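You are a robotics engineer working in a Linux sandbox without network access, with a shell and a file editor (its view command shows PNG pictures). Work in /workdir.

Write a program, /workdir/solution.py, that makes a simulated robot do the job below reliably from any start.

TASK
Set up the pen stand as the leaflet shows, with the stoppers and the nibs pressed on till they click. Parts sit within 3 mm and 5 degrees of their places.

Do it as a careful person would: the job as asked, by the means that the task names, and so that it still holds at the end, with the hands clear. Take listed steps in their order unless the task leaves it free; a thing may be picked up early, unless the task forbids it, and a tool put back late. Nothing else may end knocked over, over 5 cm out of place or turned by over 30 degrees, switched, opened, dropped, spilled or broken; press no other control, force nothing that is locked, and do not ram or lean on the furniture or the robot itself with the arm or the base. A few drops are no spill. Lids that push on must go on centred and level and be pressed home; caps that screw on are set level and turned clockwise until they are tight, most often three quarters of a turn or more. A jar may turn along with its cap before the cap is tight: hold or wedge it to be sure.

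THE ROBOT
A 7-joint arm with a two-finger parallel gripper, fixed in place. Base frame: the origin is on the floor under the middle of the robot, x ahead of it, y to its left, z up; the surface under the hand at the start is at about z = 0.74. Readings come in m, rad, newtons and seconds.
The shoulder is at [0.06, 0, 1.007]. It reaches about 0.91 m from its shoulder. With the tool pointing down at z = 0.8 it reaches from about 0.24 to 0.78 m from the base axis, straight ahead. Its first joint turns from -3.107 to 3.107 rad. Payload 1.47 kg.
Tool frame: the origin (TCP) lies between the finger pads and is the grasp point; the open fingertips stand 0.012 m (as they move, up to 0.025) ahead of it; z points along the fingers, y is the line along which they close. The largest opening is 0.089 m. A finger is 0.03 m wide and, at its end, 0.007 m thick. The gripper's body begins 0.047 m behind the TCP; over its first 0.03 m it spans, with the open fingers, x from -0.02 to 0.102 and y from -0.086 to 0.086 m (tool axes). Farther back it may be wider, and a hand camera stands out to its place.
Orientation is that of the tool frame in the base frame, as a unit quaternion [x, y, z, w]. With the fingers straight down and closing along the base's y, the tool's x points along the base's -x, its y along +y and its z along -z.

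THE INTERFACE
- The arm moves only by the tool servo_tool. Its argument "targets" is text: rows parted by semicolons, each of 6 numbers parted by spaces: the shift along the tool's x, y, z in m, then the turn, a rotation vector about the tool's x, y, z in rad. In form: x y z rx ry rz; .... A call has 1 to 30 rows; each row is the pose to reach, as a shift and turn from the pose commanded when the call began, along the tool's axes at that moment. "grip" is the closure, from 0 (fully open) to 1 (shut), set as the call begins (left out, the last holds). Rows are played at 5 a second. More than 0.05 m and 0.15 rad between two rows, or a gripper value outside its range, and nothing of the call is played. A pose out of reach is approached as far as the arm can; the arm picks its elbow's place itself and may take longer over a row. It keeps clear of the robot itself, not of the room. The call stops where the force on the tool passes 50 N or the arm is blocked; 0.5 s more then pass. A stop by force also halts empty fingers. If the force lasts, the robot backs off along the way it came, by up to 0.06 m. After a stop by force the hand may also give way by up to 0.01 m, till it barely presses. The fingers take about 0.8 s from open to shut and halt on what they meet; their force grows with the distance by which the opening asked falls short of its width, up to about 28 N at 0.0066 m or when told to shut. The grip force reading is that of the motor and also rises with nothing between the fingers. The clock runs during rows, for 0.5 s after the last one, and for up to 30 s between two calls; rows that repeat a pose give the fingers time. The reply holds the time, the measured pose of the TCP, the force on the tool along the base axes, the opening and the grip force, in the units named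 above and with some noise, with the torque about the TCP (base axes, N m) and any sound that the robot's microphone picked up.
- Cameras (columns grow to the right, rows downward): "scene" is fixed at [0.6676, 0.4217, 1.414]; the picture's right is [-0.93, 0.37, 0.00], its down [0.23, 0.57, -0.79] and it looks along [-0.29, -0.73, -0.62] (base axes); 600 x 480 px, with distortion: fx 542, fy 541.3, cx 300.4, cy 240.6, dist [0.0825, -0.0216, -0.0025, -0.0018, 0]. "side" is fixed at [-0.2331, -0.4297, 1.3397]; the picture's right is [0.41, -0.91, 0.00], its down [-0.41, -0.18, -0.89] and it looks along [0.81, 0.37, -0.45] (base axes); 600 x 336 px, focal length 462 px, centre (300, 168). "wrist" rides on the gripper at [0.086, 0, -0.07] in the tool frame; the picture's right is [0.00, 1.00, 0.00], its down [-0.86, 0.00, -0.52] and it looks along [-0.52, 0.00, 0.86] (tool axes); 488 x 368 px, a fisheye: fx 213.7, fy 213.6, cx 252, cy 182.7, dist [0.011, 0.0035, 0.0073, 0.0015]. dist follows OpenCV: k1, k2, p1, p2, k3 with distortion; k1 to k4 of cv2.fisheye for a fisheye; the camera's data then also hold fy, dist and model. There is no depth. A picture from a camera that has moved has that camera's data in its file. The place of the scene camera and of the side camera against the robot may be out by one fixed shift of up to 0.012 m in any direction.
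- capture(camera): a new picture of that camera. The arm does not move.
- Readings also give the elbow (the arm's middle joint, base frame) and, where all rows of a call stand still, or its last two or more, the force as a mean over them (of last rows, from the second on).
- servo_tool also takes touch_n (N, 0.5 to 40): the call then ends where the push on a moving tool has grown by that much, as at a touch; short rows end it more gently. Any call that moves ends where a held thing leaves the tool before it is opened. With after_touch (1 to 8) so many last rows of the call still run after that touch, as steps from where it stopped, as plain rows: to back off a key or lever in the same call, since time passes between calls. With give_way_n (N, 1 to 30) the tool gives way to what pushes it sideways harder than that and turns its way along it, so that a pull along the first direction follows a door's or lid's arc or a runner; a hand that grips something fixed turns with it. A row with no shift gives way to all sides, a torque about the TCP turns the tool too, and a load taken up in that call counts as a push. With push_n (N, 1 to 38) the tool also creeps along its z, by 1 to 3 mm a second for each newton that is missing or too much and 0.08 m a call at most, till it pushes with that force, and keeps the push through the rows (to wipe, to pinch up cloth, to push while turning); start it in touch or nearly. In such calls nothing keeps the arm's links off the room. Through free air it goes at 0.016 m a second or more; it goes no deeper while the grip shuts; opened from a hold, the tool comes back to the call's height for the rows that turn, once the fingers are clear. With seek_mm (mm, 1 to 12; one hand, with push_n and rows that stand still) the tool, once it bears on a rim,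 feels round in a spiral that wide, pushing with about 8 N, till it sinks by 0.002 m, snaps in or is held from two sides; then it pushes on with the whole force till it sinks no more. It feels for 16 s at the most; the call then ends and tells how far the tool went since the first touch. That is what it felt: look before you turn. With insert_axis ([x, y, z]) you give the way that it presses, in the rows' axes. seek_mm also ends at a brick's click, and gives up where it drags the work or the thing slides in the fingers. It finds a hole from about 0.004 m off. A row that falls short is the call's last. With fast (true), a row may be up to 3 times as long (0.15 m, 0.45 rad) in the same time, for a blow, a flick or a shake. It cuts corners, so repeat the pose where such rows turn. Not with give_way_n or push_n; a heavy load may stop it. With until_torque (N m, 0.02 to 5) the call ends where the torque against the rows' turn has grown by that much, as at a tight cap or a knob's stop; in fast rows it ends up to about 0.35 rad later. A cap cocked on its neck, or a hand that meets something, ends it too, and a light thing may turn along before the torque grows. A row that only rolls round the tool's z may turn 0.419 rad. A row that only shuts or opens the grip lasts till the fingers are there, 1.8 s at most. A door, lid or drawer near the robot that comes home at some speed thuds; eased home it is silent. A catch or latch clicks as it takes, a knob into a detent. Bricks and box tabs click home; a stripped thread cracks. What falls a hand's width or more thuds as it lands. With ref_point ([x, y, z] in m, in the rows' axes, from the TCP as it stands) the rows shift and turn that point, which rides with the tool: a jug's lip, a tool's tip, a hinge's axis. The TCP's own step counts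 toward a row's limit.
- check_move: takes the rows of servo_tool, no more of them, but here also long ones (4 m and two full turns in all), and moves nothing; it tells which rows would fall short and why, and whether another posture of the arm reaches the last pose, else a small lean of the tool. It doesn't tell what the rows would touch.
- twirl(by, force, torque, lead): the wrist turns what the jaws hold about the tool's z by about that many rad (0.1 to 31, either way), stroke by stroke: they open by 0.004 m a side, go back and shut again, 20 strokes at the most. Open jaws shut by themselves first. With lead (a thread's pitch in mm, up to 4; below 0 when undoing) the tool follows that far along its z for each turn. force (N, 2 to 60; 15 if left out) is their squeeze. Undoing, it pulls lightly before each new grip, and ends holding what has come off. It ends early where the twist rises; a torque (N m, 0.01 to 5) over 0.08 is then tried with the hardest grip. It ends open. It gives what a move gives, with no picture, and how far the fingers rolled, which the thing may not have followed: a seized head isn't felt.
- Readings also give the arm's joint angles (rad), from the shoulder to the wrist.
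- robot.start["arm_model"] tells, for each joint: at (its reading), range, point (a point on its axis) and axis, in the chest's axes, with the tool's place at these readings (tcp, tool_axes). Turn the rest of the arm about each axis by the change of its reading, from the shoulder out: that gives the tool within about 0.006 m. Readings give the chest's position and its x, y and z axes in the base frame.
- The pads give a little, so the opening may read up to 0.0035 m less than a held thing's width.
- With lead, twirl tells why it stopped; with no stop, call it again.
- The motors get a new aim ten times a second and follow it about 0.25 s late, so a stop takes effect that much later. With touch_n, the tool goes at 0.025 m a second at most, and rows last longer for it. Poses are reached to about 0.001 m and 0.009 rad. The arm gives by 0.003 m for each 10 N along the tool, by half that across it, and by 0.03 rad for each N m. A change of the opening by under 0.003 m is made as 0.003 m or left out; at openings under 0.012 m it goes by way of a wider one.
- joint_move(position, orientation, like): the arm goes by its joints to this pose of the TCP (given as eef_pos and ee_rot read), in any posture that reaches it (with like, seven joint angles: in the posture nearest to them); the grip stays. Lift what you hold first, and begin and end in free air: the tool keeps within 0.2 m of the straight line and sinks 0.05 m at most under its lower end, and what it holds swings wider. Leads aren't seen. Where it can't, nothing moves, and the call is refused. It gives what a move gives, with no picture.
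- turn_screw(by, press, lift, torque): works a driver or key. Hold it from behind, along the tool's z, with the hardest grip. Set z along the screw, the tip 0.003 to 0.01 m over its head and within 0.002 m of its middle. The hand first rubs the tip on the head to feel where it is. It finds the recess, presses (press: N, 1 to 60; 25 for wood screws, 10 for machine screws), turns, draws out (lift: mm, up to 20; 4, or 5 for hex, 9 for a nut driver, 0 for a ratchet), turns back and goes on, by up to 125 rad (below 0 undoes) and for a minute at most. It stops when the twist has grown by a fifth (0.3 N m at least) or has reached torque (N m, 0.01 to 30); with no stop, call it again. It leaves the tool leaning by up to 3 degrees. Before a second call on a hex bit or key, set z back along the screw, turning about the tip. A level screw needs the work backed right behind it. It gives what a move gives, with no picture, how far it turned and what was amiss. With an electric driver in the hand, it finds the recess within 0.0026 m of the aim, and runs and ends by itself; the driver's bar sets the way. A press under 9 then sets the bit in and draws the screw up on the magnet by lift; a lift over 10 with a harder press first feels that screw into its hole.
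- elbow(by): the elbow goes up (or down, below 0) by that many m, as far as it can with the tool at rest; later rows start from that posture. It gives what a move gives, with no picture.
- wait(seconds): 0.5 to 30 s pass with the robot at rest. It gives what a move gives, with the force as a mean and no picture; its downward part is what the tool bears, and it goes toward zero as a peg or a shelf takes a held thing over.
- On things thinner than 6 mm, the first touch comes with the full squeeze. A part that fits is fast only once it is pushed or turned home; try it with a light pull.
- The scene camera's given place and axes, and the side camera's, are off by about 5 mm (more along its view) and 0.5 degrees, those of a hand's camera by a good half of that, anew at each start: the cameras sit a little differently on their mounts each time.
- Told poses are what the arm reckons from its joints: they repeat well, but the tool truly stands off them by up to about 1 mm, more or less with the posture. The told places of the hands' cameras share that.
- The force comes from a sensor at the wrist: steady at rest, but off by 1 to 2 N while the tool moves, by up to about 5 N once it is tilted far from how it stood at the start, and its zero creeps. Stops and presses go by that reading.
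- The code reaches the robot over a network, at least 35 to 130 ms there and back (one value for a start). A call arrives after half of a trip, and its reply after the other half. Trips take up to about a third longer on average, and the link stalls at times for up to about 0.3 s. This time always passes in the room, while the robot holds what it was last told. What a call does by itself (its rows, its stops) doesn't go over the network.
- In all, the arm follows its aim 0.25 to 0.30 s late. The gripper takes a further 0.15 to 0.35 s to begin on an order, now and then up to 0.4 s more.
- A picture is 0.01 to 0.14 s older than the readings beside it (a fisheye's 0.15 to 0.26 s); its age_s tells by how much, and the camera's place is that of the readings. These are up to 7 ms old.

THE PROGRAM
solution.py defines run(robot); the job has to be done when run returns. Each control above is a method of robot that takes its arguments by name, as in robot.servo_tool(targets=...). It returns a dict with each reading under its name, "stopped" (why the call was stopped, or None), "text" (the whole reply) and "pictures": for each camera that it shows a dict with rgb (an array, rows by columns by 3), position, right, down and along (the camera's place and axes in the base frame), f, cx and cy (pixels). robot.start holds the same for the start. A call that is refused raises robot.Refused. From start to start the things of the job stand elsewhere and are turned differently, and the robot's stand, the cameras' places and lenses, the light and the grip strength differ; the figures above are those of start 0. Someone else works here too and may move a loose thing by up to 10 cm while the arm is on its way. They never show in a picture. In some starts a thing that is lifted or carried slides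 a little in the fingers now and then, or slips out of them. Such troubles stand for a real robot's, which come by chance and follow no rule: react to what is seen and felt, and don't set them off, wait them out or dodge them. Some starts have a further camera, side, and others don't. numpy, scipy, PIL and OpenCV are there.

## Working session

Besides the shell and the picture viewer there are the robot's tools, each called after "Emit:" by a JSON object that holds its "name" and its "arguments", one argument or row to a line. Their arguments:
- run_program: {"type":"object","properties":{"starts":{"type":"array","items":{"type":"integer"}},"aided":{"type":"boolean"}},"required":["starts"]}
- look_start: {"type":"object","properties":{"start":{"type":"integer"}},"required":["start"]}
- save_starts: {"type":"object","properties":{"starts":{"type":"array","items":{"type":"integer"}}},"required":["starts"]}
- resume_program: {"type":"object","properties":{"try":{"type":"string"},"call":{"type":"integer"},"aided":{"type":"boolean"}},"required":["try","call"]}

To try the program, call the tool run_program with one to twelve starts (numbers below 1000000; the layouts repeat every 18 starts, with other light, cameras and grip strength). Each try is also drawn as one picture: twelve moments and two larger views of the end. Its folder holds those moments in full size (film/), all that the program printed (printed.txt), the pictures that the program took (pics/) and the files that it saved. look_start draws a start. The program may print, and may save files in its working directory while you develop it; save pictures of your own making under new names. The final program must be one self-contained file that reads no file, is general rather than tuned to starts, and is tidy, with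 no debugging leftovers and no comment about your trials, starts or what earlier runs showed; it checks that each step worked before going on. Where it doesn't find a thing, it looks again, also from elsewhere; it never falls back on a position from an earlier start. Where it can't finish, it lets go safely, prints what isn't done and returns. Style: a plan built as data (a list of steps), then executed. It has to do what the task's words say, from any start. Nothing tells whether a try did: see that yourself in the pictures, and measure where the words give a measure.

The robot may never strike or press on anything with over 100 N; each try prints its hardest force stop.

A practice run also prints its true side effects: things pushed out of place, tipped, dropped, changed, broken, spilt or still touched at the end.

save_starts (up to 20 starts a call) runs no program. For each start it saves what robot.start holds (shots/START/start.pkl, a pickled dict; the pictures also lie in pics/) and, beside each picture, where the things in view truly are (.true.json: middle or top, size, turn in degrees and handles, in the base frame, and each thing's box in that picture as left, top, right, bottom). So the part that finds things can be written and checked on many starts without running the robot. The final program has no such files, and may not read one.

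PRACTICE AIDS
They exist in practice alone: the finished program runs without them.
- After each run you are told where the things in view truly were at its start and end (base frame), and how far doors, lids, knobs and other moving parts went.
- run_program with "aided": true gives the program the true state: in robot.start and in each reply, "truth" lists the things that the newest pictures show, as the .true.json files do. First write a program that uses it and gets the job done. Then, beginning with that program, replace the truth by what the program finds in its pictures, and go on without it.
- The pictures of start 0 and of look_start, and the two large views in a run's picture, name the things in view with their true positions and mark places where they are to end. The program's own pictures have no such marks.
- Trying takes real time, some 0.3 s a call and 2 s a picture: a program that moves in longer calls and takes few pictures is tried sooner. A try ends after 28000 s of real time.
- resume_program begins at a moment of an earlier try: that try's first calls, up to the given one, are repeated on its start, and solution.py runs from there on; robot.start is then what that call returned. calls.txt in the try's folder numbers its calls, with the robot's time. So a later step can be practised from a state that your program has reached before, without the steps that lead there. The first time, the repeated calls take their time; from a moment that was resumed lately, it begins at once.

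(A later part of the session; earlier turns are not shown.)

```bash
cd /workdir; kill -- -$(cat /tmp/bash_jobs.1000/54f7fb6103ec/pid); cat src/25_find.py src/27_scene.py
```

```text
# -------------------------------------------------------------- finding things

STOCK = {'inkwell': 2, 'stopper': 2, 'black holder': 1, 'red holder': 1, 'nib': 2}
REST_TILTS = {'inkwell': (0, 76, 90, 180), 'stopper': (0, 51, 113, 180), 'black holder': (89,), 'red holder': (89,),
              'nib': (90,)}
TELLTALE = {'inkwell': WHITE, 'stopper': BRASS, 'black holder': BLACK, 'red holder': RED, 'nib': BRASS}
WORKSPACE = np.array([(0.22, -0.42), (1.0, 0.66)])
SURE = 0.34
# How well a thing's colours suit its pixels, how much better than what lies behind it,
# how much these pixels stand out from those round them, and how many they are.
Colours = namedtuple('Colours', 'suits contrast novelty pixels')
HALF_TURN = Pose(R=turn(np.pi * Z))
LONG_REACHES, SHORT_REACHES = (5, 3, 2, 1.5), (3, 2, 1.5, 1.5)
FLAT = ([0.01, 0.01, 1e-5, 1e-4, 1e-4, 0.1], np.eye(3))
NEARLY_FLAT = ([0.01, 0.01, 3e-4, 2e-3, 2e-3, 0.1], np.eye(3))
NUDGES = [Pose(side * way * far, turn(yaw * DEG * Z)) for far, yaw in ((10 * MM, 0), (15 * MM, 3), (15 * MM, -3))
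          for way in (X, Y) for side in (-1, 1)]


def floor_at(points, things):
    """The height of the flat top under each point."""
    height = np.full(points.shape[:-1], TABLE_Z)
    for thing in things:
        if thing.kind in ('board', 'base', 'block'):
            box, local = thing.solids[thing.kind == 'base'], thing.pose.local(points)
            over = (np.abs(local[..., :2]) < box.high[:2]).all(-1)
            height = np.where(over, np.maximum(height, thing.pose.p[2] + box.high[2]), height)
    return height


def resting(kind, middle, tilt, bearing, floor):
    """A part at rest with its middle over a point, its top leaning by tilt towards the bearing."""
    part = Thing(kind, Pose(R=turn(bearing * Z) @ turn(tilt * Y) @ turn(90 * DEG * Z)))
    radii, heights = part.solids[0].rz.T
    lowest = np.min(heights * np.cos(tilt) - radii * abs(np.sin(tilt)))
    part.pose = Pose([*(middle[:2] - part.middle[:2]), floor - lowest], part.pose.R)
    return part


def leeway(part, shift=3 * MM):
    """How far a part at rest may be from where it is thought to be, as fit() takes it."""
    if part.standing:
        return [shift, shift, 2e-4, 2e-3, 2e-3, 0.05 if part.kind == 'nib' else 1e-4], np.eye(3)
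    across = unit(np.cross(Z, part.pose.axis))
    height, tip = (0.05 * MM, 2e-3) if part.kind == 'nib' else (1 * MM, 0.03)
    return [shift, shift, height, 1e-3, tip, 0.1], np.stack([np.cross(across, Z), across, Z], 1)


def seat_leeway(part):
    """A pen holder has play in its socket, and a nib rides on it."""
    shift, lean = {'nib': (1, 0.02), 'black holder': (0.5, 0.02), 'red holder': (0.5, 0.02)}.get(part.kind, (1, 2e-3))
    return [shift * MM, shift * MM, 2e-4, lean, lean, 0.05 if part.kind == 'nib' else 1e-4], np.eye(3)


def nudges_of(part):
    """Small moves, in its own frame, from which to fit a part anew."""
    if part.standing:
        return [Pose(way * 2.5 * MM) for way in ring_of(4)]
    middle, up = part.pose.local(part.middle), Z @ part.pose.R
    if part.kind == 'nib':
        shifts, turns = (0, -4, 4), [turn(swing * DEG * up) @ spin for swing in (0, 180) for spin in SPINS[::18]]
    else:
        tips = (0, -4, 4) if 'holder' in part.kind else (0, -14, 14)
        shifts, turns = (0, -2.5, 2.5, -5, 5), [turn(tip * DEG * unit(np.cross(up, Z))) for tip in tips]
    return [Pose(middle + along * MM * Z, R) @ Pose(-middle) for along in shifts for R in turns][1:]


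def search_face(views, kind, places, height):
    """The best of the places (x, y, yaw) for a thing that shows a large face of one stuff."""
    box = MODELS[kind][kind in ('board', 'base')]
    span = box.high - box.low
    shares = grid(np.linspace(0, 1, 6), np.linspace(0, 1, 6))
    rim = shares[(np.abs(shares - 0.5) == 0.5).any(1)]
    across = [0, 2] if kind == 'leaflet' else [0, 1]
    probes = np.tile(box.high, (len(shares) + len(rim), 1))
    probes[:, across] = box.low[across] + np.vstack([8 * MM + shares * (span[across] - 16 * MM),
                                                     -10 * MM + rim * (span[across] + 20 * MM)])
    probes = box.frame(probes) + height * Z
    weights = np.r_[np.full(len(shares), 1 / len(shares)), np.full(len(rim), -1 / len(rim))]
    grounds = [stuff for stuff in (GREEN, LEATHER) if stuff != box.stuff]
    maps = [(view.matches[..., box.stuff] - view.matches[..., grounds].max(-1)) * view.clear for view in views]

    def merit(places):
        c, s = np.cos(places[:, 2:]), np.sin(places[:, 2:])
        points = np.stack([places[:, :1] + c * probes[:, 0] - s * probes[:, 1],
                           places[:, 1:2] + s * probes[:, 0] + c * probes[:, 1], 0 * c + probes[:, 2]], -1)
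        return sum(image[view.cells(points)] for view, image in zip(views, maps)) @ weights / len(views)

    merits = merit(places)
    places = np.array([places[np.argmax(merits - 9 * (places[:, 2] != yaw))] for yaw in np.unique(places[:, 2])])
    for step, keep in ((10 * MM, 12), (5 * MM, 4), (2.5 * MM, 2)):
        best = places[np.argsort(-merit(places))[:keep]]
        places = (best[:, None] + grid(*[np.arange(-2, 3)] * 3) * (step, step, 6 * step)).reshape(-1, 3)
    merits = merit(places)
    x, y, yaw = places[merits.argmax()]
    return Thing(kind, Pose((x, y, height), turn(yaw * Z))) if merits.max() > 0.25 else None


def refit(thing, views, others, sigma, nudges, reaches=LONG_REACHES, enough=0.8, margin=0.03):
    """Fit the thing from its pose and from nudged ones, and keep the best. Returns the share of edges found."""
    start, best, first = thing.pose, (-1, thing.pose), -1
    for nudge in (Pose(), *nudges):
        thing.pose = start @ nudge
        share = fit(views, [thing], [sigma], [t for t in others if t is not thing], reaches)[0]
        if share > max(best[0], first + margin):
            best = share, thing.pose
        first = share if first < 0 else first
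        if share > enough:
            break
    share, thing.pose = best
    return share


class Patch:
    """The pixels round a ball in one view, with how much better each stuff suits them than what lies behind."""

    def __init__(self, view, middle, radius, others, across=36):
        self.view, self.eye = view, view.pose.p
        reach = view.focal[0] * 1.15 * radius / max(norm(middle - self.eye), 1.5 * radius)
        self.step = max(1, int(2 * reach / across))
        offsets = np.arange(-int(reach / self.step) - 1, int(reach / self.step) + 2) * self.step
        self.width = len(offsets)
        pixels = np.round(view.project(middle)).astype(int) + grid(offsets, offsets)
        self.rays = view.rays(pixels)
        self.depth, behind = cast([*others, view.hand], self.eye, self.rays)
        columns, rows = np.clip(pixels, 0, view.size - 1).T
        self.open = view.inside(pixels, 2)
        self.rgb, self.matches = view.rgb[rows, columns].reshape(self.width, -1, 3), view.matches[rows, columns]
        before = np.where(behind == PAPER, 0.85, self.matches[np.arange(len(pixels)), behind])
        self.gains = (self.matches - before[:, None]) * self.open[:, None]

    def cover(self, thing):
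        """The pixels that the thing would fill, and with what."""
        depth, stuff = cast([thing], self.eye, self.rays)
        k = np.flatnonzero((stuff != GREEN) & (depth < self.depth + 1 * MM) & self.open)
        return k, stuff[k]

    def novelty(self, k):
        """For these pixels: how much they differ from their surroundings, from 0 to 1."""
        mask = np.isin(np.arange(self.width ** 2), k).reshape(self.width, -1).astype(np.uint8)
        mask = cv2.dilate(mask, np.ones((3, 3)), iterations=1 + (self.step == 1))
        filled = cv2.inpaint(self.rgb.astype(np.uint8), mask, 2, cv2.INPAINT_TELEA).astype(np.float32)
        return np.clip(norm((tones(filled) - tones(self.rgb)) / (0.1, 0.2, 0.3)).ravel()[k] - 0.5, 0, 1)

    def slid(self, thing, shifts):
        """The gain in pixels for the thing moved by each of the shifts."""
        k, stuff = self.cover(thing)
        moves = np.round((self.view.project(thing.middle + shifts) - self.view.project(thing.middle)) / self.step).astype(int)
        i, j = (np.clip(a + b[:, None], 0, self.width - 1) for a, b in zip(np.divmod(k, self.width), moves.T))
        return self.gains[i * self.width + j, stuff].sum(1) * self.step ** 2


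def colour_check(thing, views, others):
    """What the pixels that the thing would fill say about it."""
    total, count = np.zeros(3), 0
    for view in views:
        if view.inside(view.project(thing.middle), -20):
            patch = Patch(view, thing.middle, 1.1 * thing.radius, [t for t in others if t is not thing], 60)
            k, stuff = patch.cover(thing)
            total += np.sum([patch.matches[k, stuff], patch.gains[k, stuff], patch.novelty(k)], 1) * patch.step ** 2
            count += len(k) * patch.step ** 2
    return Colours(*total / max(count, 1), count)


def table_top(views):
    """The outline of the table's top, as far as it shows."""
    points = grid(*(np.arange(a - 0.1, b + 0.1, 0.01) for a, b in WORKSPACE.T), [TABLE_Z])
    votes = np.array([(view.matches[..., GREEN][view.cells(points)] > 0.9, view.clear[view.cells(points)]) for view in views])
    green = (votes[:, 0] & votes[:, 1]).sum(0) > 0.6 * votes[:, 1].sum(0)
    green = cv2.morphologyEx(green.reshape(len(np.unique(points[:, 0])), -1).astype(np.uint8), cv2.MORPH_OPEN, np.ones((3, 3)))
    return cv2.convexHull(points[green.ravel() > 0, :2].astype(np.float32))


def within(outline, points):
    """How far the points lie inside a convex outline."""
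    corners = outline.reshape(-1, 2)
    inward = unit(np.roll(corners, -1, 0) - corners) @ [(0, 1), (-1, 0)]
    return (points[:, :2] @ inward.T - dot(corners, inward)).min(1)


def spots(views, kind, things, table, count):
    """Places where the pictures show a part's colour and the known things don't account for it."""
    radius = MODELS[kind][0].high[0]
    cell = min(radius / 2, 4 * MM)
    board = next(t for t in things if t.kind == 'board')
    axes = [np.arange(max(a, c - 0.4), min(b, c + 0.4), cell) for (a, b), c in zip(WORKSPACE.T, board.pose.p)]
    points = grid(*axes, [TABLE_Z])
    points[:, 2] = floor_at(points, things) + 0.85 * radius
    possible = within(table, points) > 0
    weights = np.where(np.abs((np.abs(board.pose.local(points)) - board.solids[0].high)[:, :2].max(1)) < 7 * MM, 0.3, 1)
    for leaflet in (t for t in things if t.kind == 'leaflet'):
        possible &= (np.abs(leaflet.pose.local(points)[:, :2] - (0, 0.2)) > (0.22, 0.2)).any(1)
    gain, seen = np.zeros(len(points)), np.zeros(len(points))
    for view in views:
        cells = view.cells(points)
        matches, clear = view.matches[cells], view.clear[cells]
        k = np.flatnonzero(possible & clear & (matches[:, TELLTALE[kind]] > 0.5))
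        lines = points[k] - view.pose.p
        depth, behind = cast(things, view.pose.p, unit(lines))
        known = np.where(behind == PAPER, 0.9, np.maximum(matches[k, behind], matches[k, WOOD]))
        gain[k] += np.maximum(matches[k, TELLTALE[kind]] - known, 0) * (depth > norm(lines))
        seen += clear
    level = gaussian_filter((weights * gain / (seen + 0.5)).reshape(len(axes[0]), -1), max(radius / 2, 4 * MM) / cell).ravel()
    found = []
    while level.max() > 0.03 and len(found) < count:
        found.append(points[level.argmax()])
        level[norm(points[:, :2] - found[-1][:2]) < 25 * MM] = 0
    return found


def apartness(part, others):
    """1 for a part that lies clear of the fixtures, down to 0 for one that would be sunk in one of them."""
    skin = part.pose(part.solids[0].skin(3 * MM))
    sunk = np.any([t.distance(skin) < -2 * MM for t in others if t.kind in ('board', 'base', 'block')], 0)
    return np.clip(1.2 - 6 * sunk.mean(), 0, 1)


def make_out(kind, spot, views, others):
    """How sure it is that a part of this kind is at a spot, and the part in the pose that suits the pictures best."""
    sample = Thing(kind, Pose())
    views = sorted((view for view in views if view.clear[view.cells(spot)]), key=lambda view: norm(view.pose.p - spot))[:4]
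    if len(views) < 2:
        return 0, None
    play = max(10 * MM, 0.7 * sample.radius * ('holder' in kind))
    patches = [Patch(view, spot, sample.radius + play, others, 110 if 'holder' in kind else 48) for view in views]
    steps = np.linspace(-play, play, 31 if 'holder' in kind else 11)
    shifts, rivals = grid(steps, steps, [0]), []
    for floor in np.unique(floor_at(spot + ring_of(8) * 15 * MM, others)):
        borne = (floor_at((spot + shifts)[:, None] + ring_of(4) * 3 * MM, others) == floor).any(1)
        for tilt in REST_TILTS[kind]:
            guesses = []
            for bearing in np.arange(0, 360, 360 if tilt % 180 == 0 else 5 if 'holder' in kind else 15):
                part = resting(kind, spot, tilt * DEG, bearing * DEG, floor)
                gains = borne * sum(patch.slid(part, shifts) for patch in patches)
                guesses.append((gains.max(), Thing(kind, part.pose.shifted(shifts[gains.argmax()]))))
            guesses.sort(key=lambda guess: -guess[0])
            rivals += guesses[:1] + [g for g in guesses if angle(g[1].pose.axis, guesses[0][1].pose.axis) > 0.8][:1]
    rivals.sort(key=lambda rival: -rival[0])
    part = likeliest([part for gain, part in rivals[:8] if gain >= 0.6 * rivals[0][0]] or [rivals[0][1]], views, others)
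    if apartness(part, others) * colour_check(part, views, others).contrast < 0.05:
        return 0, None
    sure = confirm(part, views, others) * apartness(part, others)
    colours = colour_check(part, views, others)
    return sure * np.sqrt(colours.suits) * np.clip(colours.contrast / (0.2 if kind == 'nib' else 0.35), 0, 1), part


def likeliest(rivals, views, others):
    """Fit rival guesses at one part; returns the one that accounts for most in the pictures."""
    def merit(part):
        edges = fit(views, [part], [leeway(part)], others, SHORT_REACHES)[0]
        colours = colour_check(part, views, others)
        return colours.contrast * colours.pixels * edges * apartness(part, others)

    return max(rivals, key=merit)


def confirm(part, views, others, seated=False, nudges=()):
    """Fit a part where it is expected; returns how sure it is that the part is there, from 0 to 1."""
    others = [thing for thing in others if thing is not part]
    sigma, nudges = (seat_leeway(part), nudges) if seated else (leeway(part), nudges_of(part))
    if part.kind == 'nib' and not part.standing:
        part.pose, nudges = likeliest([Thing('nib', part.pose @ n) for n in (Pose(), *nudges)], views, others).pose, ()
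    edges = refit(part, views, others, sigma, nudges, SHORT_REACHES)
    colours = colour_check(part, views, others)
    return edges * np.sqrt(colours.suits) * colours.novelty * np.clip(1 + seated * colours.contrast, 0, 1)


def follow_slide(part, view, others, pads, swings):
    """Fit a held part, which may have slid down between the pads or swung about them; says if it shows well enough."""
    down, pivot, hinge = -Z @ part.pose.R, part.pose.local(pads.p), pads.R[:, 1] @ part.pose.R
    moves = [(by, 0) for by in (2.5, 5, 7.5, 10)] + [(by, tip) for by in (0, 4) for tip in (8, -8, 16, -16) if swings]
    nudges = [Pose(pivot + by * MM * down, turn(tip * DEG * hinge)) @ Pose(-pivot) for by, tip in moves]
    across = unit(np.cross(pads.R[:, 1], Z))
    sigma = [0.25 * MM, 0.25 * MM, 1 * MM, 0.002, 0.02 if swings else 0.002, 0.002]
    axes = np.stack([across, np.cross(Z, across), Z], 1)
    return refit(part, [view], others, (sigma, axes), nudges, SHORT_REACHES, enough=0.75, margin=0.15) > 0.4


class Trouble(Exception):
    """Something did not go as planned."""


def find_board(views):
    places = grid(*(np.arange(a, b, 0.025) for a, b in WORKSPACE.T), np.arange(0, 180, 15) * DEG)
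    return search_face(views, 'board', places, TABLE_Z)


def find_fixtures(views):
    """The board, the base, the block and the leaflet. Fitting them also shows how the camera sits on its mount."""
    board = find_board(views)
    if not board:
        raise Trouble('the board is not in sight')
    level = TABLE_Z + 10 * MM
    offsets = np.arange(-0.3, 0.3, 0.02)
    places = grid(board.pose.p[0] + offsets, board.pose.p[1] + offsets, np.arange(0, 180, 15) * DEG)
    base, block = (search_face(views, kind, places, level) for kind in ('base', 'block'))
    if not (base and block):
        raise Trouble('the base or the block is not in sight')
    base = max((base, Thing('base', base.pose @ HALF_TURN)), key=lambda t: colour_check(t, views, [board, block]).suits)
    fit(views, [board, base], [FLAT, FLAT], [block], (8, 5, 3, 2), mount_sigma=[4 * MM] * 3 + [0.008] * 3)
    refit(block, views, [board, base], FLAT, NUDGES)
    shares = fit(views, [board, base, block], [FLAT, NEARLY_FLAT, FLAT], (), (2, 1.5, 1.5),
                 mount_sigma=[2 * MM] * 3 + [0.004] * 3)
    if shares[1] < 0.5:
        raise Trouble('the base is not seen clearly')
    yaw, back, aside = grid(np.arange(0, 360, 10) * DEG, np.arange(0.16, 0.45, 0.03), np.arange(-0.2, 0.21, 0.04)).T
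    places = np.stack([board.pose.p[0] - np.sin(yaw) * back + np.cos(yaw) * aside,
                       board.pose.p[1] + np.cos(yaw) * back + np.sin(yaw) * aside, yaw], 1)
    leaflet = search_face(views, 'leaflet', places, TABLE_Z)
    if leaflet:
        refit(leaflet, views, [board, base, block], FLAT, NUDGES, enough=0.95)
    return [thing for thing in (board, base, block, leaflet) if thing]


class Scene:
    """What is where: all things but the one in the hand, and which of them sit in the plan's places."""

    def __init__(self, plan, views, in_hand=None, refuted=()):
        self.views, self.things, self.refuted = views, find_fixtures(views), refuted
        self.table = table_top(views)
        self.placed = {'base': self.get('base')}
        for step in plan:
            if step.on in self.placed:
                part = Thing(step.kind, self.seat(step))
                riders = [Thing(s.kind, part.pose @ Pose(np.array(s.at) * MM)) for s in plan if s.on == step.name]
                facings = [Pose(R=R) for R in SPINS[9::9] if step.kind == 'nib']
                sure = confirm(part, views, self.things + riders, True, facings)
                if sure > 0.27 and self.is_home(part, step):
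                    self.place(part, step)
        wanted = {kind: count - sum(t.kind == kind for t in self.things) - (kind == in_hand) for kind, count in STOCK.items()}
        racked = self.racked(wanted)
        self.things += [part for _, part in racked]
        self.complete = all([self.find_loose(kind, wanted[kind], [r for r in racked if r[1].kind == kind]) for kind in STOCK])

    def get(self, kind):
        return next(thing for thing in self.things if thing.kind == kind)

    def without(self, *things):
        return [thing for thing in self.things if thing not in things]

    def loose(self, kind):
        return [thing for thing in self.things if thing.kind == kind and thing not in self.placed.values()]

    def seat(self, step):
        return Pose(self.placed[step.on].pose(np.array(step.at) * MM), self.placed['base'].pose.R)

    def is_home(self, part, step):
        seat = self.seat(step)
        return norm(part.pose.p - seat.p) < 3 * MM and angle(part.pose.axis, seat.axis) < 5 * DEG

    def place(self, part, step):
        self.things.append(part)
        self.placed[step.name] = part

    def trust(self, part):
        """Less than 1 where a close look has already failed to find a part."""
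        return 0.85 ** sum(norm(place - part.middle) < 20 * MM for place in self.refuted)

    def racked(self, wanted):
        """The parts on the block, each with how sure that is; they also tell which way round the block stands."""
        block, choices = self.get('block'), []
        for pose in (block.pose, block.pose @ HALF_TURN):
            parts = [Thing(kind, pose @ Pose(np.array(place) * MM)) for kind in RACK if wanted[kind] for place in RACK[kind]]
            found = [(confirm(part, self.views, self.things + parts) * self.trust(part), part) for part in parts]
            choices.append([(sure, part) for sure, part in found if sure > 0.3])
        return max(choices, key=lambda found: sum(sure for sure, _ in found))

    def find_loose(self, kind, count, found):
        """Keep the likeliest `count` parts of a kind, looking beyond those found if need be; says if all are there."""
        if len(found) < count:
            for spot in spots(self.views, kind, self.things, self.table, count + 4):
                sure, part = make_out(kind, spot, self.views, self.things)
                sure = sure and sure * self.trust(part)
                if sure > 0.32 and all(norm(part.middle - other.middle) > 1.5 * part.solids[0].high[0] for _, other in found):
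                    found.append((sure, part))
                    self.things.append(part)
                if sum(sure > 0.55 for sure, _ in found) >= count:
                    break
        found.sort(key=lambda entry: -entry[0])
        self.things = self.without(*(part for _, part in found[count:]))
        return len(found) >= count
```

```bash
cd /workdir; cat src/30_arm.py
```

```text
# ------------------------------------------------------------------- the arm

SHOULDER = np.array([0.06, 0, 1.007])
UPPER_ARM, FOREARM, FOREARM_DROOP = 0.2977, 0.3512, 12.75 * DEG
WRIST_BACK, WRIST_ASIDE = 0.2468, 0.076
ROLL_LIMIT = 2.85
CAMERA = Pose((0.086, 0, -0.0695), np.stack([Y, turn(-31.1 * DEG * Y) @ -X, turn(-31.1 * DEG * Y) @ Z], 1))


def posture(p, z):
    """The arm with its elbow up, for TCP places p and tool directions z (any number).

    Returns the elbow, the wrist centre, the direction from that towards the
    tool's axis, and how far inside its reach the arm is (below 0: outside).
    A straight wrist counts as out of reach, as the arm flips over there.
    """
    flange = p - WRIST_BACK * z
    wrist = flange - WRIST_ASIDE * unit((flange - SHOULDER) * (1, 1, 0))
    for _ in range(5):
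        line = wrist - SHOULDER
        span, out = norm(line), unit(line * (1, 1, 0))
        lift = np.arcsin(line[..., 2] / span) + np.arccos(
            np.clip((span ** 2 + UPPER_ARM ** 2 - FOREARM ** 2) / (2 * span * UPPER_ARM), -1, 1))
        elbow = SHOULDER + UPPER_ARM * (np.cos(lift)[..., None] * out + np.sin(lift)[..., None] * Z)
        slope = np.arcsin(unit(wrist - elbow)[..., 2]) - FOREARM_DROOP
        forearm = np.cos(slope)[..., None] * out + np.sin(slope)[..., None] * Z
        outward = np.cross(z, np.cross(Z, out))
        bend = dot(forearm, outward)
        aside = unit(square_to(forearm, z) + outward * np.maximum(0.1 - bend, 0)[..., None])
        wrist = flange - WRIST_ASIDE * aside
    line = wrist - SHOULDER
    kink = np.hypot(np.maximum(bend, 0), dot(z, np.cross(Z, out))) + 1.5 * np.minimum(bend, 0)
    slack = np.min([UPPER_ARM + FOREARM - 0.009 - norm(line), norm(line[..., :2]) - 0.15,
                    0.1 * (2.35 - angle(forearm, z)), 0.1 * (kink - 0.25)], 0)
    return elbow, wrist, aside, slack


def slack_of(poses):
    return posture(np.array([pose.p for pose in poses]), np.array([pose.axis for pose in poses]))[3]


def roll_of(p, R):
    """The last joint's angle for tool poses, and whether the arm reaches them."""
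    _, _, aside, slack = posture(p, R[..., 2])
    roll = np.arctan2(-dot(aside, R[..., 1]), dot(aside, R[..., 0]))
    return roll, (slack > 0) & (np.abs(roll) < ROLL_LIMIT)


def tool_axes(p, z, roll):
    aside = posture(p, z)[2]
    x = np.cos(roll)[..., None] * aside + np.sin(roll)[..., None] * np.cross(z, aside)
    return np.stack([x, np.cross(z, x), z], -1)


def sweep(a, b, step=0.036, swing=0.11):
    """Tool poses from a to b on a straight line; the last joint never passes its stop."""
    rolls = [roll_of(e.p, e.R)[0] for e in (a, b)]
    count = int(max(norm(b.p - a.p) / step, (abs(rolls[1] - rolls[0]) + angle(a.axis, b.axis)) / swing)) + 1
    while True:
        t = np.linspace(0, 1, count + 1)
        p, z = a.p + t[:, None] * (b.p - a.p), unit(a.axis + t[:, None] * (b.axis - a.axis))
        R = tool_axes(p, z, rolls[0] + t * (rolls[1] - rolls[0]))
        if norm(turn_of(R[:-1].transpose(0, 2, 1) @ R[1:])).max() < 1.15 * swing or count > 150:
            return [Pose(*e) for e in zip(p[1:], R[1:])]
        count += 1 + count // 4


def slide(a, b, step):
    """Tool poses from a to a nearby b."""
    by = turn_of(b.R @ a.R.T)
    count = int(max(norm(b.p - a.p) / step, norm(by) / 0.1)) + 1
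    return [Pose(a.p + t * (b.p - a.p), turn(t * by) @ a.R) for t in np.linspace(0, 1, count + 1)[1:]]


class Arm:
    """The robot's controls, in terms of poses."""

    def __init__(self, robot):
        self.robot, self.camera = robot, Camera()
        self.sightings, self.sounds = [], []
        self.read(robot.start)

    def read(self, reply):
        self.tool = Pose(reply['eef_pos'], Rotation.from_quat(reply['ee_rot']).as_matrix())
        self.force, self.gap = np.array(reply['ft_force']), reply['finger_gap']
        self.elbow, self.joints, self.stopped = np.array(reply['elbow']), reply['joint angles'], reply['stopped']
        self.sounds += [line for line in reply['text'].splitlines() if line.startswith('heard')]

    @property
    def touched(self):
        return 'changed by as much' in (self.stopped or '')

    @property
    def heard_click(self):
        return any(word in sound for sound in self.sounds for word in ('snap', 'click'))

    def follow(self, poses, rest=1, **options):
        """Play the poses; says whether all of them were played."""
        poses = poses + poses[-1:] * rest
        for k in range(0, len(poses), 30):
            rows = [self.tool.inverse() @ pose for pose in poses[k:k + 30]]
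            text = '; '.join(' '.join(f'{v:.5f}' for v in (*row.p, *turn_of(row.R))) for row in rows)
            self.read(self.robot.servo_tool(targets=text, **options))
            left = self.tool.inverse() @ poses[k:k + 30][-1]
            if not self.stopped and (norm(left.p) > 9 * MM or norm(turn_of(left.R)) > 4 * DEG):
                self.stopped = 'it fell short of its aim'
            if self.stopped:
                return False
        return True

    def raise_elbow(self):
        """The elbow drifts aside and down as the hand rolls; the paths are planned with it up."""
        if norm(self.elbow - posture(self.tool.p, self.tool.axis)[0]) > 0.04:
            self.read(self.robot.elbow(by=0.2))

    @property
    def flipped(self):
        return abs(self.joints[4]) > 2.3 or self.joints[5] < -0.3

    def unflip(self):
        """Rise, and go by the joints to the arm's usual posture."""
        self.follow(slide(self.tool, self.tool.shifted(max(1.03 - self.tool.p[2], 0) * Z), 0.02))
        bearing = heading(self.tool.p - SHOULDER)
        p = SHOULDER + turn(bearing * Z) @ (0.4, 0, 0.09)
        quaternion = Rotation.from_matrix(tool_axes(p, -Z, np.array(0))).as_quat()
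        self.read(self.robot.joint_move(position=p.tolist(), orientation=quaternion.tolist(),
                                        like=[float(bearing), -0.19, 0, 1.9, 0, 1.43, 0]))

    def open_to(self, gap):
        self.follow([self.tool], rest=0, grip=float(np.clip(1 - gap / FULL_GAP, 0, 1)))

    def look(self):
        """A picture from the wrist, in the frame in which the TCP is told."""
        picture = self.robot.capture(camera='wrist')['pictures']['wrist']
        axes = Rotation.from_matrix(np.stack([picture[k] for k in ('right', 'down', 'along')], 1)).as_matrix()
        self.sightings.append((self.tool.R, picture['position'] - self.tool(CAMERA.p)))
        rows = np.vstack([np.hstack([R, np.eye(3)]) for R, _ in self.sightings])
        apart = np.linalg.solve(rows.T @ rows + np.diag([0.5, 0.5, 0.5, 0.05, 0.05, 0.05]),
                                rows.T @ np.concatenate([d for _, d in self.sightings]))
        return View(picture, Pose(picture['position'] - apart[3:], axes), self.camera, self.tool, self.gap)
```

```bash
cd /workdir; cat src/50_job.py
```

```text
# ------------------------------------------------------------------- the job

# How each part goes in: the depth from first touch to home and the miss that it forgives (mm),
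# the push that counts as a touch, and the most that it is pressed with till it clicks (N).
Fitting = namedtuple('Fitting', 'depth catch touch press')
FITS = {'inkwell': Fitting(14, 1.6, 5, 0), 'stopper': Fitting(7, 1.1, 5, 33), 'black holder': Fitting(34, 2.5, 4, 0),
        'red holder': Fitting(34, 2.5, 4, 0), 'nib': Fitting(8.4, 1.3, 2, 22)}
AWKWARD = 14
LOOKOUTS = [(0.45, 0.1, 1.07), (0.45, -0.15, 1.07), (0.42, 0.33, 1.07), (0.58, 0.1, 1.07)]
ROUNDS = [[(0, -0.06, -2.4), (0, 0.06, -0.8), (0, -0.06, 0.8), (0, 0.06, 2.4)],
          [(-0.1, -0.17, 0), (0.08, -0.15, 1.6), (0.08, 0.15, -1.6), (-0.1, 0.17, 2.7)]]
HONEYCOMB = sorted(((i + j % 2 / 2, 0.87 * j) for i, j in grid(np.arange(-2, 3), np.arange(-2, 3))),
                   key=lambda q: np.hypot(q[0], 1.1 * q[1]))[:13]


class Worker:
    """Carries out the steps of a plan."""

    def __init__(self, robot, plan):
        self.arm, self.plan = Arm(robot), plan
        self.scene, self.fresh = None, False
        self.part, self.hold, self.lay = None, None, False
        self.pressed, self.refuted = set(), []

    # Moving

    def obstacles(self):
        return self.scene.things if self.scene else []

    def load(self):
        return self.hold.pose(self.part.solids[0].skin(5 * MM)) if self.part else None

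    def check_grip(self):
        if self.part and abs(self.arm.gap - self.hold.width) > max(4 * MM, 0.25 * self.hold.width):
            kind, self.part, self.fresh = self.part.kind, None, False
            raise Trouble(f'the {kind} is no longer between the fingers')

    def follow(self, poses, **options):
        """Move; a touch that was asked for ends the move and gives True, any other stop is trouble."""
        arrived = self.arm.follow(poses, **options)
        self.check_grip()
        if not arrived and not ('touch_n' in options and self.arm.touched):
            raise Trouble(f'the arm stopped: {self.arm.stopped}')
        return not arrived

    def move(self, pose, step=0.012, **options):
        return self.follow(slide(self.arm.tool, pose, step), **options)

    def settle(self, pose):
        for _ in range(3):
            self.move(pose)
            if norm((self.arm.tool.p - pose.p)[:2]) < 0.45 * MM:
                break

    def travel(self, pose):
        if self.arm.flipped:
            self.arm.unflip()
        self.follow(route(self.arm.tool, pose, self.arm.gap, self.obstacles(), self.load()))
        self.arm.raise_elbow()

    def rise(self, by=LIFT):
        """Straight up, as far as the arm reaches."""
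        poses = slide(self.arm.tool, self.arm.tool.shifted(by * Z), 0.01)
        self.follow([pose for pose, slack in zip(poses, slack_of(poses)) if slack > -6 * MM] or poses[:1])

    # Looking

    def look_from(self, place, roll):
        for rise, inward in grid((0, 0.03, 0.07, 0.12), (0, 0.05, 0.1)):
            p = np.array(place) + rise * Z - inward * unit([*place[:2], 0])
            pose = Pose(p, tool_axes(p, -Z, np.array(roll)))
            if roll_of(pose.p, pose.R)[1] and clearance([pose], [self.arm.gap], self.obstacles(), self.load())[0] > 0.018:
                self.travel(pose)
                return [self.arm.look()]
        return []

    def survey(self, attempt):
        """Look at the table from several sides, and from more while anything is missing; no two attempts look alike."""
        views, board = [], None
        for place in LOOKOUTS:
            views += self.look_from(place, -2.7)
            self.arm.camera.balance(views)
            board = find_board(views)
            if board:
                break
        if not board:
            raise Trouble('the board is not in sight')
        if not self.part:
            self.arm.open_to(FULL_GAP)
        middle = board.pose.p + turn(2.4 * attempt * Z) @ (min(0.012 * attempt, 0.04) * X)
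        for stations in ROUNDS:
            for x, y, roll in stations:
                views += self.look_from((middle[0] + x, middle[1] + y, 0.965), roll)
            try:
                self.scene = Scene(self.plan, views, self.part and self.part.kind, self.refuted)
                self.fresh = True
                if self.scene.complete:
                    break
            except Trouble:
                if stations is ROUNDS[-1]:
                    raise

    def check_surroundings(self, view):
        """Anything that is plainly not where it was calls for a new survey."""
        for thing in self.scene.things:
            if thing.kind in ('base', 'inkwell', 'stopper', 'red holder'):
                suits, contrast, _, pixels = colour_check(thing, [view], self.scene.things + [self.part] * bool(self.part))
                if pixels > 250 and suits < 0.5 and contrast < 0.1:
                    raise Trouble(f'the {thing.kind} is not where it was')

    def inspect_hold(self):
        """See how the part sits between the fingers now, unless it is too small for that; returns the picture."""
        view, tool = self.arm.look(), self.arm.tool
        self.part.pose = tool @ self.hold.pose
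        pads = tool.shifted(tool.axis * (tip_of(self.arm.gap) - 7 * MM))
        swings = self.lay and self.part.kind != 'stopper'
        if self.part.kind != 'nib' and follow_slide(self.part, view, self.scene.things, pads, swings):
            self.hold = self.hold._replace(pose=tool.inverse() @ self.part.pose)
        self.part.pose = tool @ self.hold.pose
        return view

    def inspect_carrier(self, step, views):
        """Fit the base, and then, from its place on the base, the thing that the held part goes on."""
        base, carrier = self.scene.placed['base'], self.scene.placed[step.on]
        others, before = self.scene.things + [self.part], base.pose
        sure = refit(base, views, others, ([3 * MM, 3 * MM, 1e-5, 1e-4, 1e-4, 0.01], np.eye(3)), (), SHORT_REACHES)
        if sure < 0.45:
            base.pose = before
        if carrier is not base:
            carrier.pose = self.scene.seat(next(s for s in self.plan if s.name == step.on))
            sure = confirm(carrier, views, others, seated=True)
        if sure < SURE:
            raise Trouble(f'the {step.on} is not where it was')

    # Handling

    def take(self, part, transfer, lift=True):
        """Grip a part. Gives False, with nothing done, if the close look shows that it needs another grip."""
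        hold = transfer.hold
        self.arm.open_to(hold.opening)
        self.travel(transfer.pick.shifted(LIFT * Z))
        view = self.arm.look()
        before, middle, seated = part.pose, part.middle, part in self.scene.placed.values()
        if confirm(part, [view], self.scene.things, seated) < SURE:
            part.pose = before
            self.refuted.append(part.middle)
            raise Trouble(f'the {part.kind} is not where it was')
        self.check_surroundings(view)
        if angle(before.axis, part.pose.axis) > 25 * DEG:
            return False
        swing = between(before.axis, part.pose.axis) * (not part.standing)
        picks = [Pose(part.middle, turn(share * swing)) @ transfer.pick.shifted(-middle) for share in (1, 0.6, 0.3, 0)]
        pick = picks[np.argmax(np.minimum(slack_of(picks), 0))]
        self.settle(pick.shifted(25 * MM * Z))
        if self.move(pick, step=0.005, touch_n=4) and self.arm.tool.p[2] > pick.p[2] + 2.5 * MM:
            raise Trouble(f'the fingers met something over the {part.kind}')
        self.arm.open_to(0)
        pose = self.arm.tool.inverse() @ part.pose
        middle = pose(hold.pose.local((tip_of(hold.width) - 7 * MM) * Z)[2] * Z)
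        squared = hold.pose.axis if abs(hold.pose.axis[1]) > 0.5 else pose.axis * (1, 0, 1)
        level = Pose(middle * (1, 0, 1), turn(between(pose.axis, squared))) @ Pose(-middle)
        self.part, self.hold, self.lay = part, hold._replace(pose=level @ pose), not part.standing
        self.arm.sounds.clear()
        self.check_grip()
        if lift:
            self.scene.things.remove(part)
            self.rise()
            self.inspect_hold()
        return True

    def aim(self, goal, near):
        """The tool pose, about as `near`, that puts the held part at the goal; the part's spin is left free."""
        axis = (near @ self.hold.pose).axis
        R = turn(between(axis, goal.axis)) @ near.R
        return Pose(goal.p - R @ self.hold.pose.p, R)

    def release(self):
        """Open, withdraw, and return the part that was held."""
        part, self.part = self.part, None
        part.pose = self.arm.tool @ self.hold.pose
        self.arm.open_to(self.hold.opening)
        self.rise()
        return part

    def set_down(self, goal, near):
        self.travel(self.aim(goal, near).shifted(LIFT * Z))
        self.check_surroundings(self.inspect_hold())
        place = self.aim(goal, near)
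        self.move(place.shifted(22 * MM * Z))
        self.lower(place, 3)
        part = self.release()
        part.pose = Pose([*part.pose.p[:2], goal.p[2]], turn(between(part.pose.axis, goal.axis)) @ part.pose.R)
        sure = confirm(part, [self.arm.look()], self.scene.things)
        self.scene.things.append(part)
        if sure < SURE:
            raise Trouble(f'the {part.kind} did not stay as it was put down')

    def put_away(self):
        """Put the held part down on a free place, as nearly upright as the hold allows."""
        for tilt in resting_tilts(self.part.kind, 180):
            for _, goal in free_places(self.scene, self.part, tilt):
                leg = Leg(goal, self.hold, self.scene.things)
                _, k = cheapest([leg])
                if k is not None:
                    return self.set_down(goal, leg.tool(k))
        raise Trouble(f'there is no place to put the {self.part.kind} down')

    def lower(self, home, touch):
        """Go down towards a pose till something is touched; returns how far above it that is."""
        self.move(home.shifted(-6 * MM * Z), step=0.003, touch_n=touch)
        return self.arm.tool.p[2] - home.p[2]

    def line_up(self, step, near):
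        """Bring the held part over its place, looking on the way down; returns the tool's pose for its home."""
        fitting = FITS[step.kind]
        self.travel(self.aim(self.scene.seat(step), near).shifted(max(LIFT, (fitting.depth + 22) * MM) * Z))
        view = self.inspect_hold()
        self.inspect_carrier(step, [view])
        self.check_surroundings(view)
        self.move(self.aim(self.scene.seat(step), near).shifted((fitting.depth + 12) * MM * Z), 0.005, touch_n=fitting.touch)
        self.inspect_carrier(step, [view, self.inspect_hold()])
        return self.aim(self.scene.seat(step), near)

    def insert(self, step, home):
        """Lower the held part into its place, feeling round for it where it lands on the rim.

        The part may hang lower in the fingers than is known, so the highest touch is taken as the rim.
        """
        fitting = FITS[step.kind]
        sideways = unit(np.cross(home.R[:, 1], Z))
        rim, hover, touches = fitting.depth * MM, self.arm.tool.p[2] - home.p[2], []
        for along, across in HONEYCOMB:
            aim = home.shifted(1.4 * fitting.catch * MM * (along * sideways + across * np.cross(Z, sideways)))
            self.settle(aim.shifted(hover * Z))
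            touches.append((self.lower(aim, fitting.touch), aim))
            rim, (height, deepest) = max(rim, touches[-1][0]), min(touches, key=lambda touch: touch[0])
            if height < rim - 3 * MM and deepest is aim:
                break
            hover = rim + min(fitting.depth + 2, 10) * MM
            self.move(Pose([*self.arm.tool.p[:2], home.p[2] + hover], home.R))
            if height < rim - 3 * MM:
                self.settle(deepest.shifted(hover * Z))
                if self.lower(deepest, fitting.touch) < rim - 3 * MM:
                    break
        else:
            raise Trouble(f'the {step.kind} does not go into its place')
        for _ in range(2):
            if self.arm.tool.p[2] - home.p[2] > 3 * MM and not fitting.press:
                self.lower(Pose([*self.arm.tool.p[:2], home.p[2]], home.R), fitting.touch + 2)

    def press(self, step):
        """Press the held part straight down, a little harder each time, till it clicks, and ease off.

        Says whether it clicked or bore the whole push.
        """
        start, idle = self.arm.tool, self.arm.force[2]

        def nudge(down):
            self.move(Pose([*start.p[:2], self.arm.tool.p[2] - down], start.R))
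            return self.arm.force[2] - idle

        push = nudge(3 * MM)
        for _ in range(22):
            if self.arm.heard_click or push > FITS[step.kind].press or start.p[2] - self.arm.tool.p[2] > 7 * MM:
                break
            push = nudge(2 * MM)
        home = self.arm.heard_click or push > FITS[step.kind].press
        for _ in range(6):
            if push > 3:
                push = nudge(-min(0.4 * push, 5) * MM)
        return home

    # Steps

    def done(self, step):
        return step.name in self.scene.placed and (step.name in self.pressed or not FITS[step.kind].press)

    def choose(self, step):
        """A loose part for the step and what to do with it: into its place if it can go there, else nearer to upright."""
        seat = self.scene.seat(step)
        parts = sorted(self.scene.loose(step.kind), key=lambda part: (round(part.pose.tilt, 0), norm(part.pose.p - seat.p)))
        awkward = []
        for part in parts:
            things = self.scene.without(part)
            upright = part.pose.tilt < 10 * DEG
            if upright or step.kind in RACK:
                transfer = plan_transfer(part, [(0, seat)], things, keep_facing=upright and step.kind == 'nib')
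                if transfer:
                    return part, transfer, True
            for tilt in resting_tilts(part.kind, part.pose.tilt / DEG + 15):
                transfer = plan_transfer(part, free_places(self.scene, part, tilt), things)
                if transfer and transfer.cost < AWKWARD:
                    return part, transfer, False
                awkward += [(part, transfer, False)] if transfer else []
        if awkward:
            return awkward[0]
        raise Trouble(f'no {step.kind} can be reached' if parts else f'no {step.kind} is in sight')

    def seat_held(self, step, near):
        self.pressed.discard(step.name)
        self.insert(step, self.line_up(step, near))
        if FITS[step.kind].press and self.arm.tool.tilt > 140 * DEG:
            self.press(step)
        if self.arm.heard_click:
            self.pressed.add(step.name)
        elif FITS[step.kind].press:
            if norm(((self.arm.tool @ self.hold.pose).p - self.scene.seat(step).p)[:2]) > 4.5 * MM:
                raise Trouble(f'the {step.kind} has come down beside its place')
        self.check_seated(step, self.release())

    def check_seated(self, step, part):
        seat = self.scene.seat(step)
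        part.pose = Pose(seat.p, turn(between(part.pose.axis, seat.axis)) @ part.pose.R)
        self.scene.placed.pop(step.name, None)
        self.scene.things = self.scene.without(part)
        if confirm(part, [self.arm.look()], self.scene.things, seated=True) < SURE or not self.scene.is_home(part, step):
            raise Trouble(f'the {step.name} is not seen in its place')
        self.scene.place(part, step)

    def advance(self, step):
        """Do the next thing that the step needs."""
        if self.part:
            leg = Leg(self.scene.seat(step), self.hold, self.scene.things)
            facing = np.where(np.arange(len(SPINS)) == 0, 0, 5 * (step.kind == 'nib'))
            _, k = cheapest([leg], facing)
            if k is None or self.part.kind != step.kind or step.name in self.scene.placed:
                return self.put_away()
            return self.seat_held(step, leg.tool(k))
        if step.name in self.scene.placed:
            part = self.scene.placed[step.name]
            transfer = plan_press(part, self.scene.without(part))
            if not transfer:
                raise Trouble(f'the {step.name} cannot be reached')
            self.take(part, transfer, lift=False)
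            if self.press(step):
                self.pressed.add(step.name)
            return self.check_seated(step, self.release())
        part, transfer, to_seat = self.choose(step)
        if self.take(part, transfer) and not to_seat:
            self.set_down(transfer.goal, transfer.place)

    def recover(self):
        """After trouble: open an empty hand a little and lift the hand clear."""
        self.fresh = False
        try:
            if not self.part and self.arm.gap < 20 * MM:
                self.arm.open_to(20 * MM)
            self.rise()
        except Trouble as trouble:
            print(f'While backing off: {trouble}')

    def work(self):
        """Go through the plan in its order, and look it over at the end; returns the steps that are not done."""
        tries, troubles, looked_over = Counter(), Counter(), False
        while troubles[None] < MOST_TROUBLES:
            step = None
            try:
                if not self.fresh:
                    self.survey(troubles.total())
                    looked_over = True
                step = next((s for s in self.plan if s.on in self.scene.placed and not self.done(s)
                             and tries[s] < MOST_TRIES and troubles[s] < MOST_TROUBLES), None)
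                if step:
                    tries[step] += 1
                    looked_over = False
                    self.advance(step)
                elif self.part:
                    self.put_away()
                elif looked_over:
                    break
                else:
                    self.fresh = False
            except (Trouble, self.arm.robot.Refused) as trouble:
                print(f'Looking again: {trouble}')
                troubles[step] += 1
                self.recover()
        return [step for step in self.plan if not (self.scene and self.done(step))]

    def finish(self):
        """Leave nothing in the hand and the hand clear of the work."""
        try:
            if self.part:
                self.put_away()
            self.look_from(LOOKOUTS[0], -2.7)
        except (Trouble, self.arm.robot.Refused) as trouble:
            print(f'While withdrawing: {trouble}')


def resting_tilts(kind, most):
    """The tilts, up to `most`, at which a part can be put down."""
    return [tilt for tilt in REST_TILTS[kind] if tilt < min(most, 150)]


# A step puts a part of a kind on the base or on an earlier step's part, at a place (mm) in that one's frame.
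Step = namedtuple('Step', 'name kind on at')
MOST_TRIES, MOST_TROUBLES = 14, 5
PLAN = [
    Step('left inkwell', 'inkwell', 'base', (*WELLS[0], 10)),
    Step('right inkwell', 'inkwell', 'base', (*WELLS[1], 10)),
    Step('left stopper', 'stopper', 'left inkwell', (0, 0, 26)),
    Step('right stopper', 'stopper', 'right inkwell', (0, 0, 26)),
    Step('black holder', 'black holder', 'base', (*SOCKETS[0], 24)),
    Step('red holder', 'red holder', 'base', (*SOCKETS[1], 24)),
    Step('left nib', 'nib', 'black holder', (0, 0, 120.6)),
    Step('right nib', 'nib', 'red holder', (0, 0, 120.6)),
]


def run(robot):
    worker = Worker(robot, PLAN)
    undone = worker.work()
    worker.finish()
    print('Not done: ' + ', '.join(step.name for step in undone) if undone else 'The pen stand is set up.')
```

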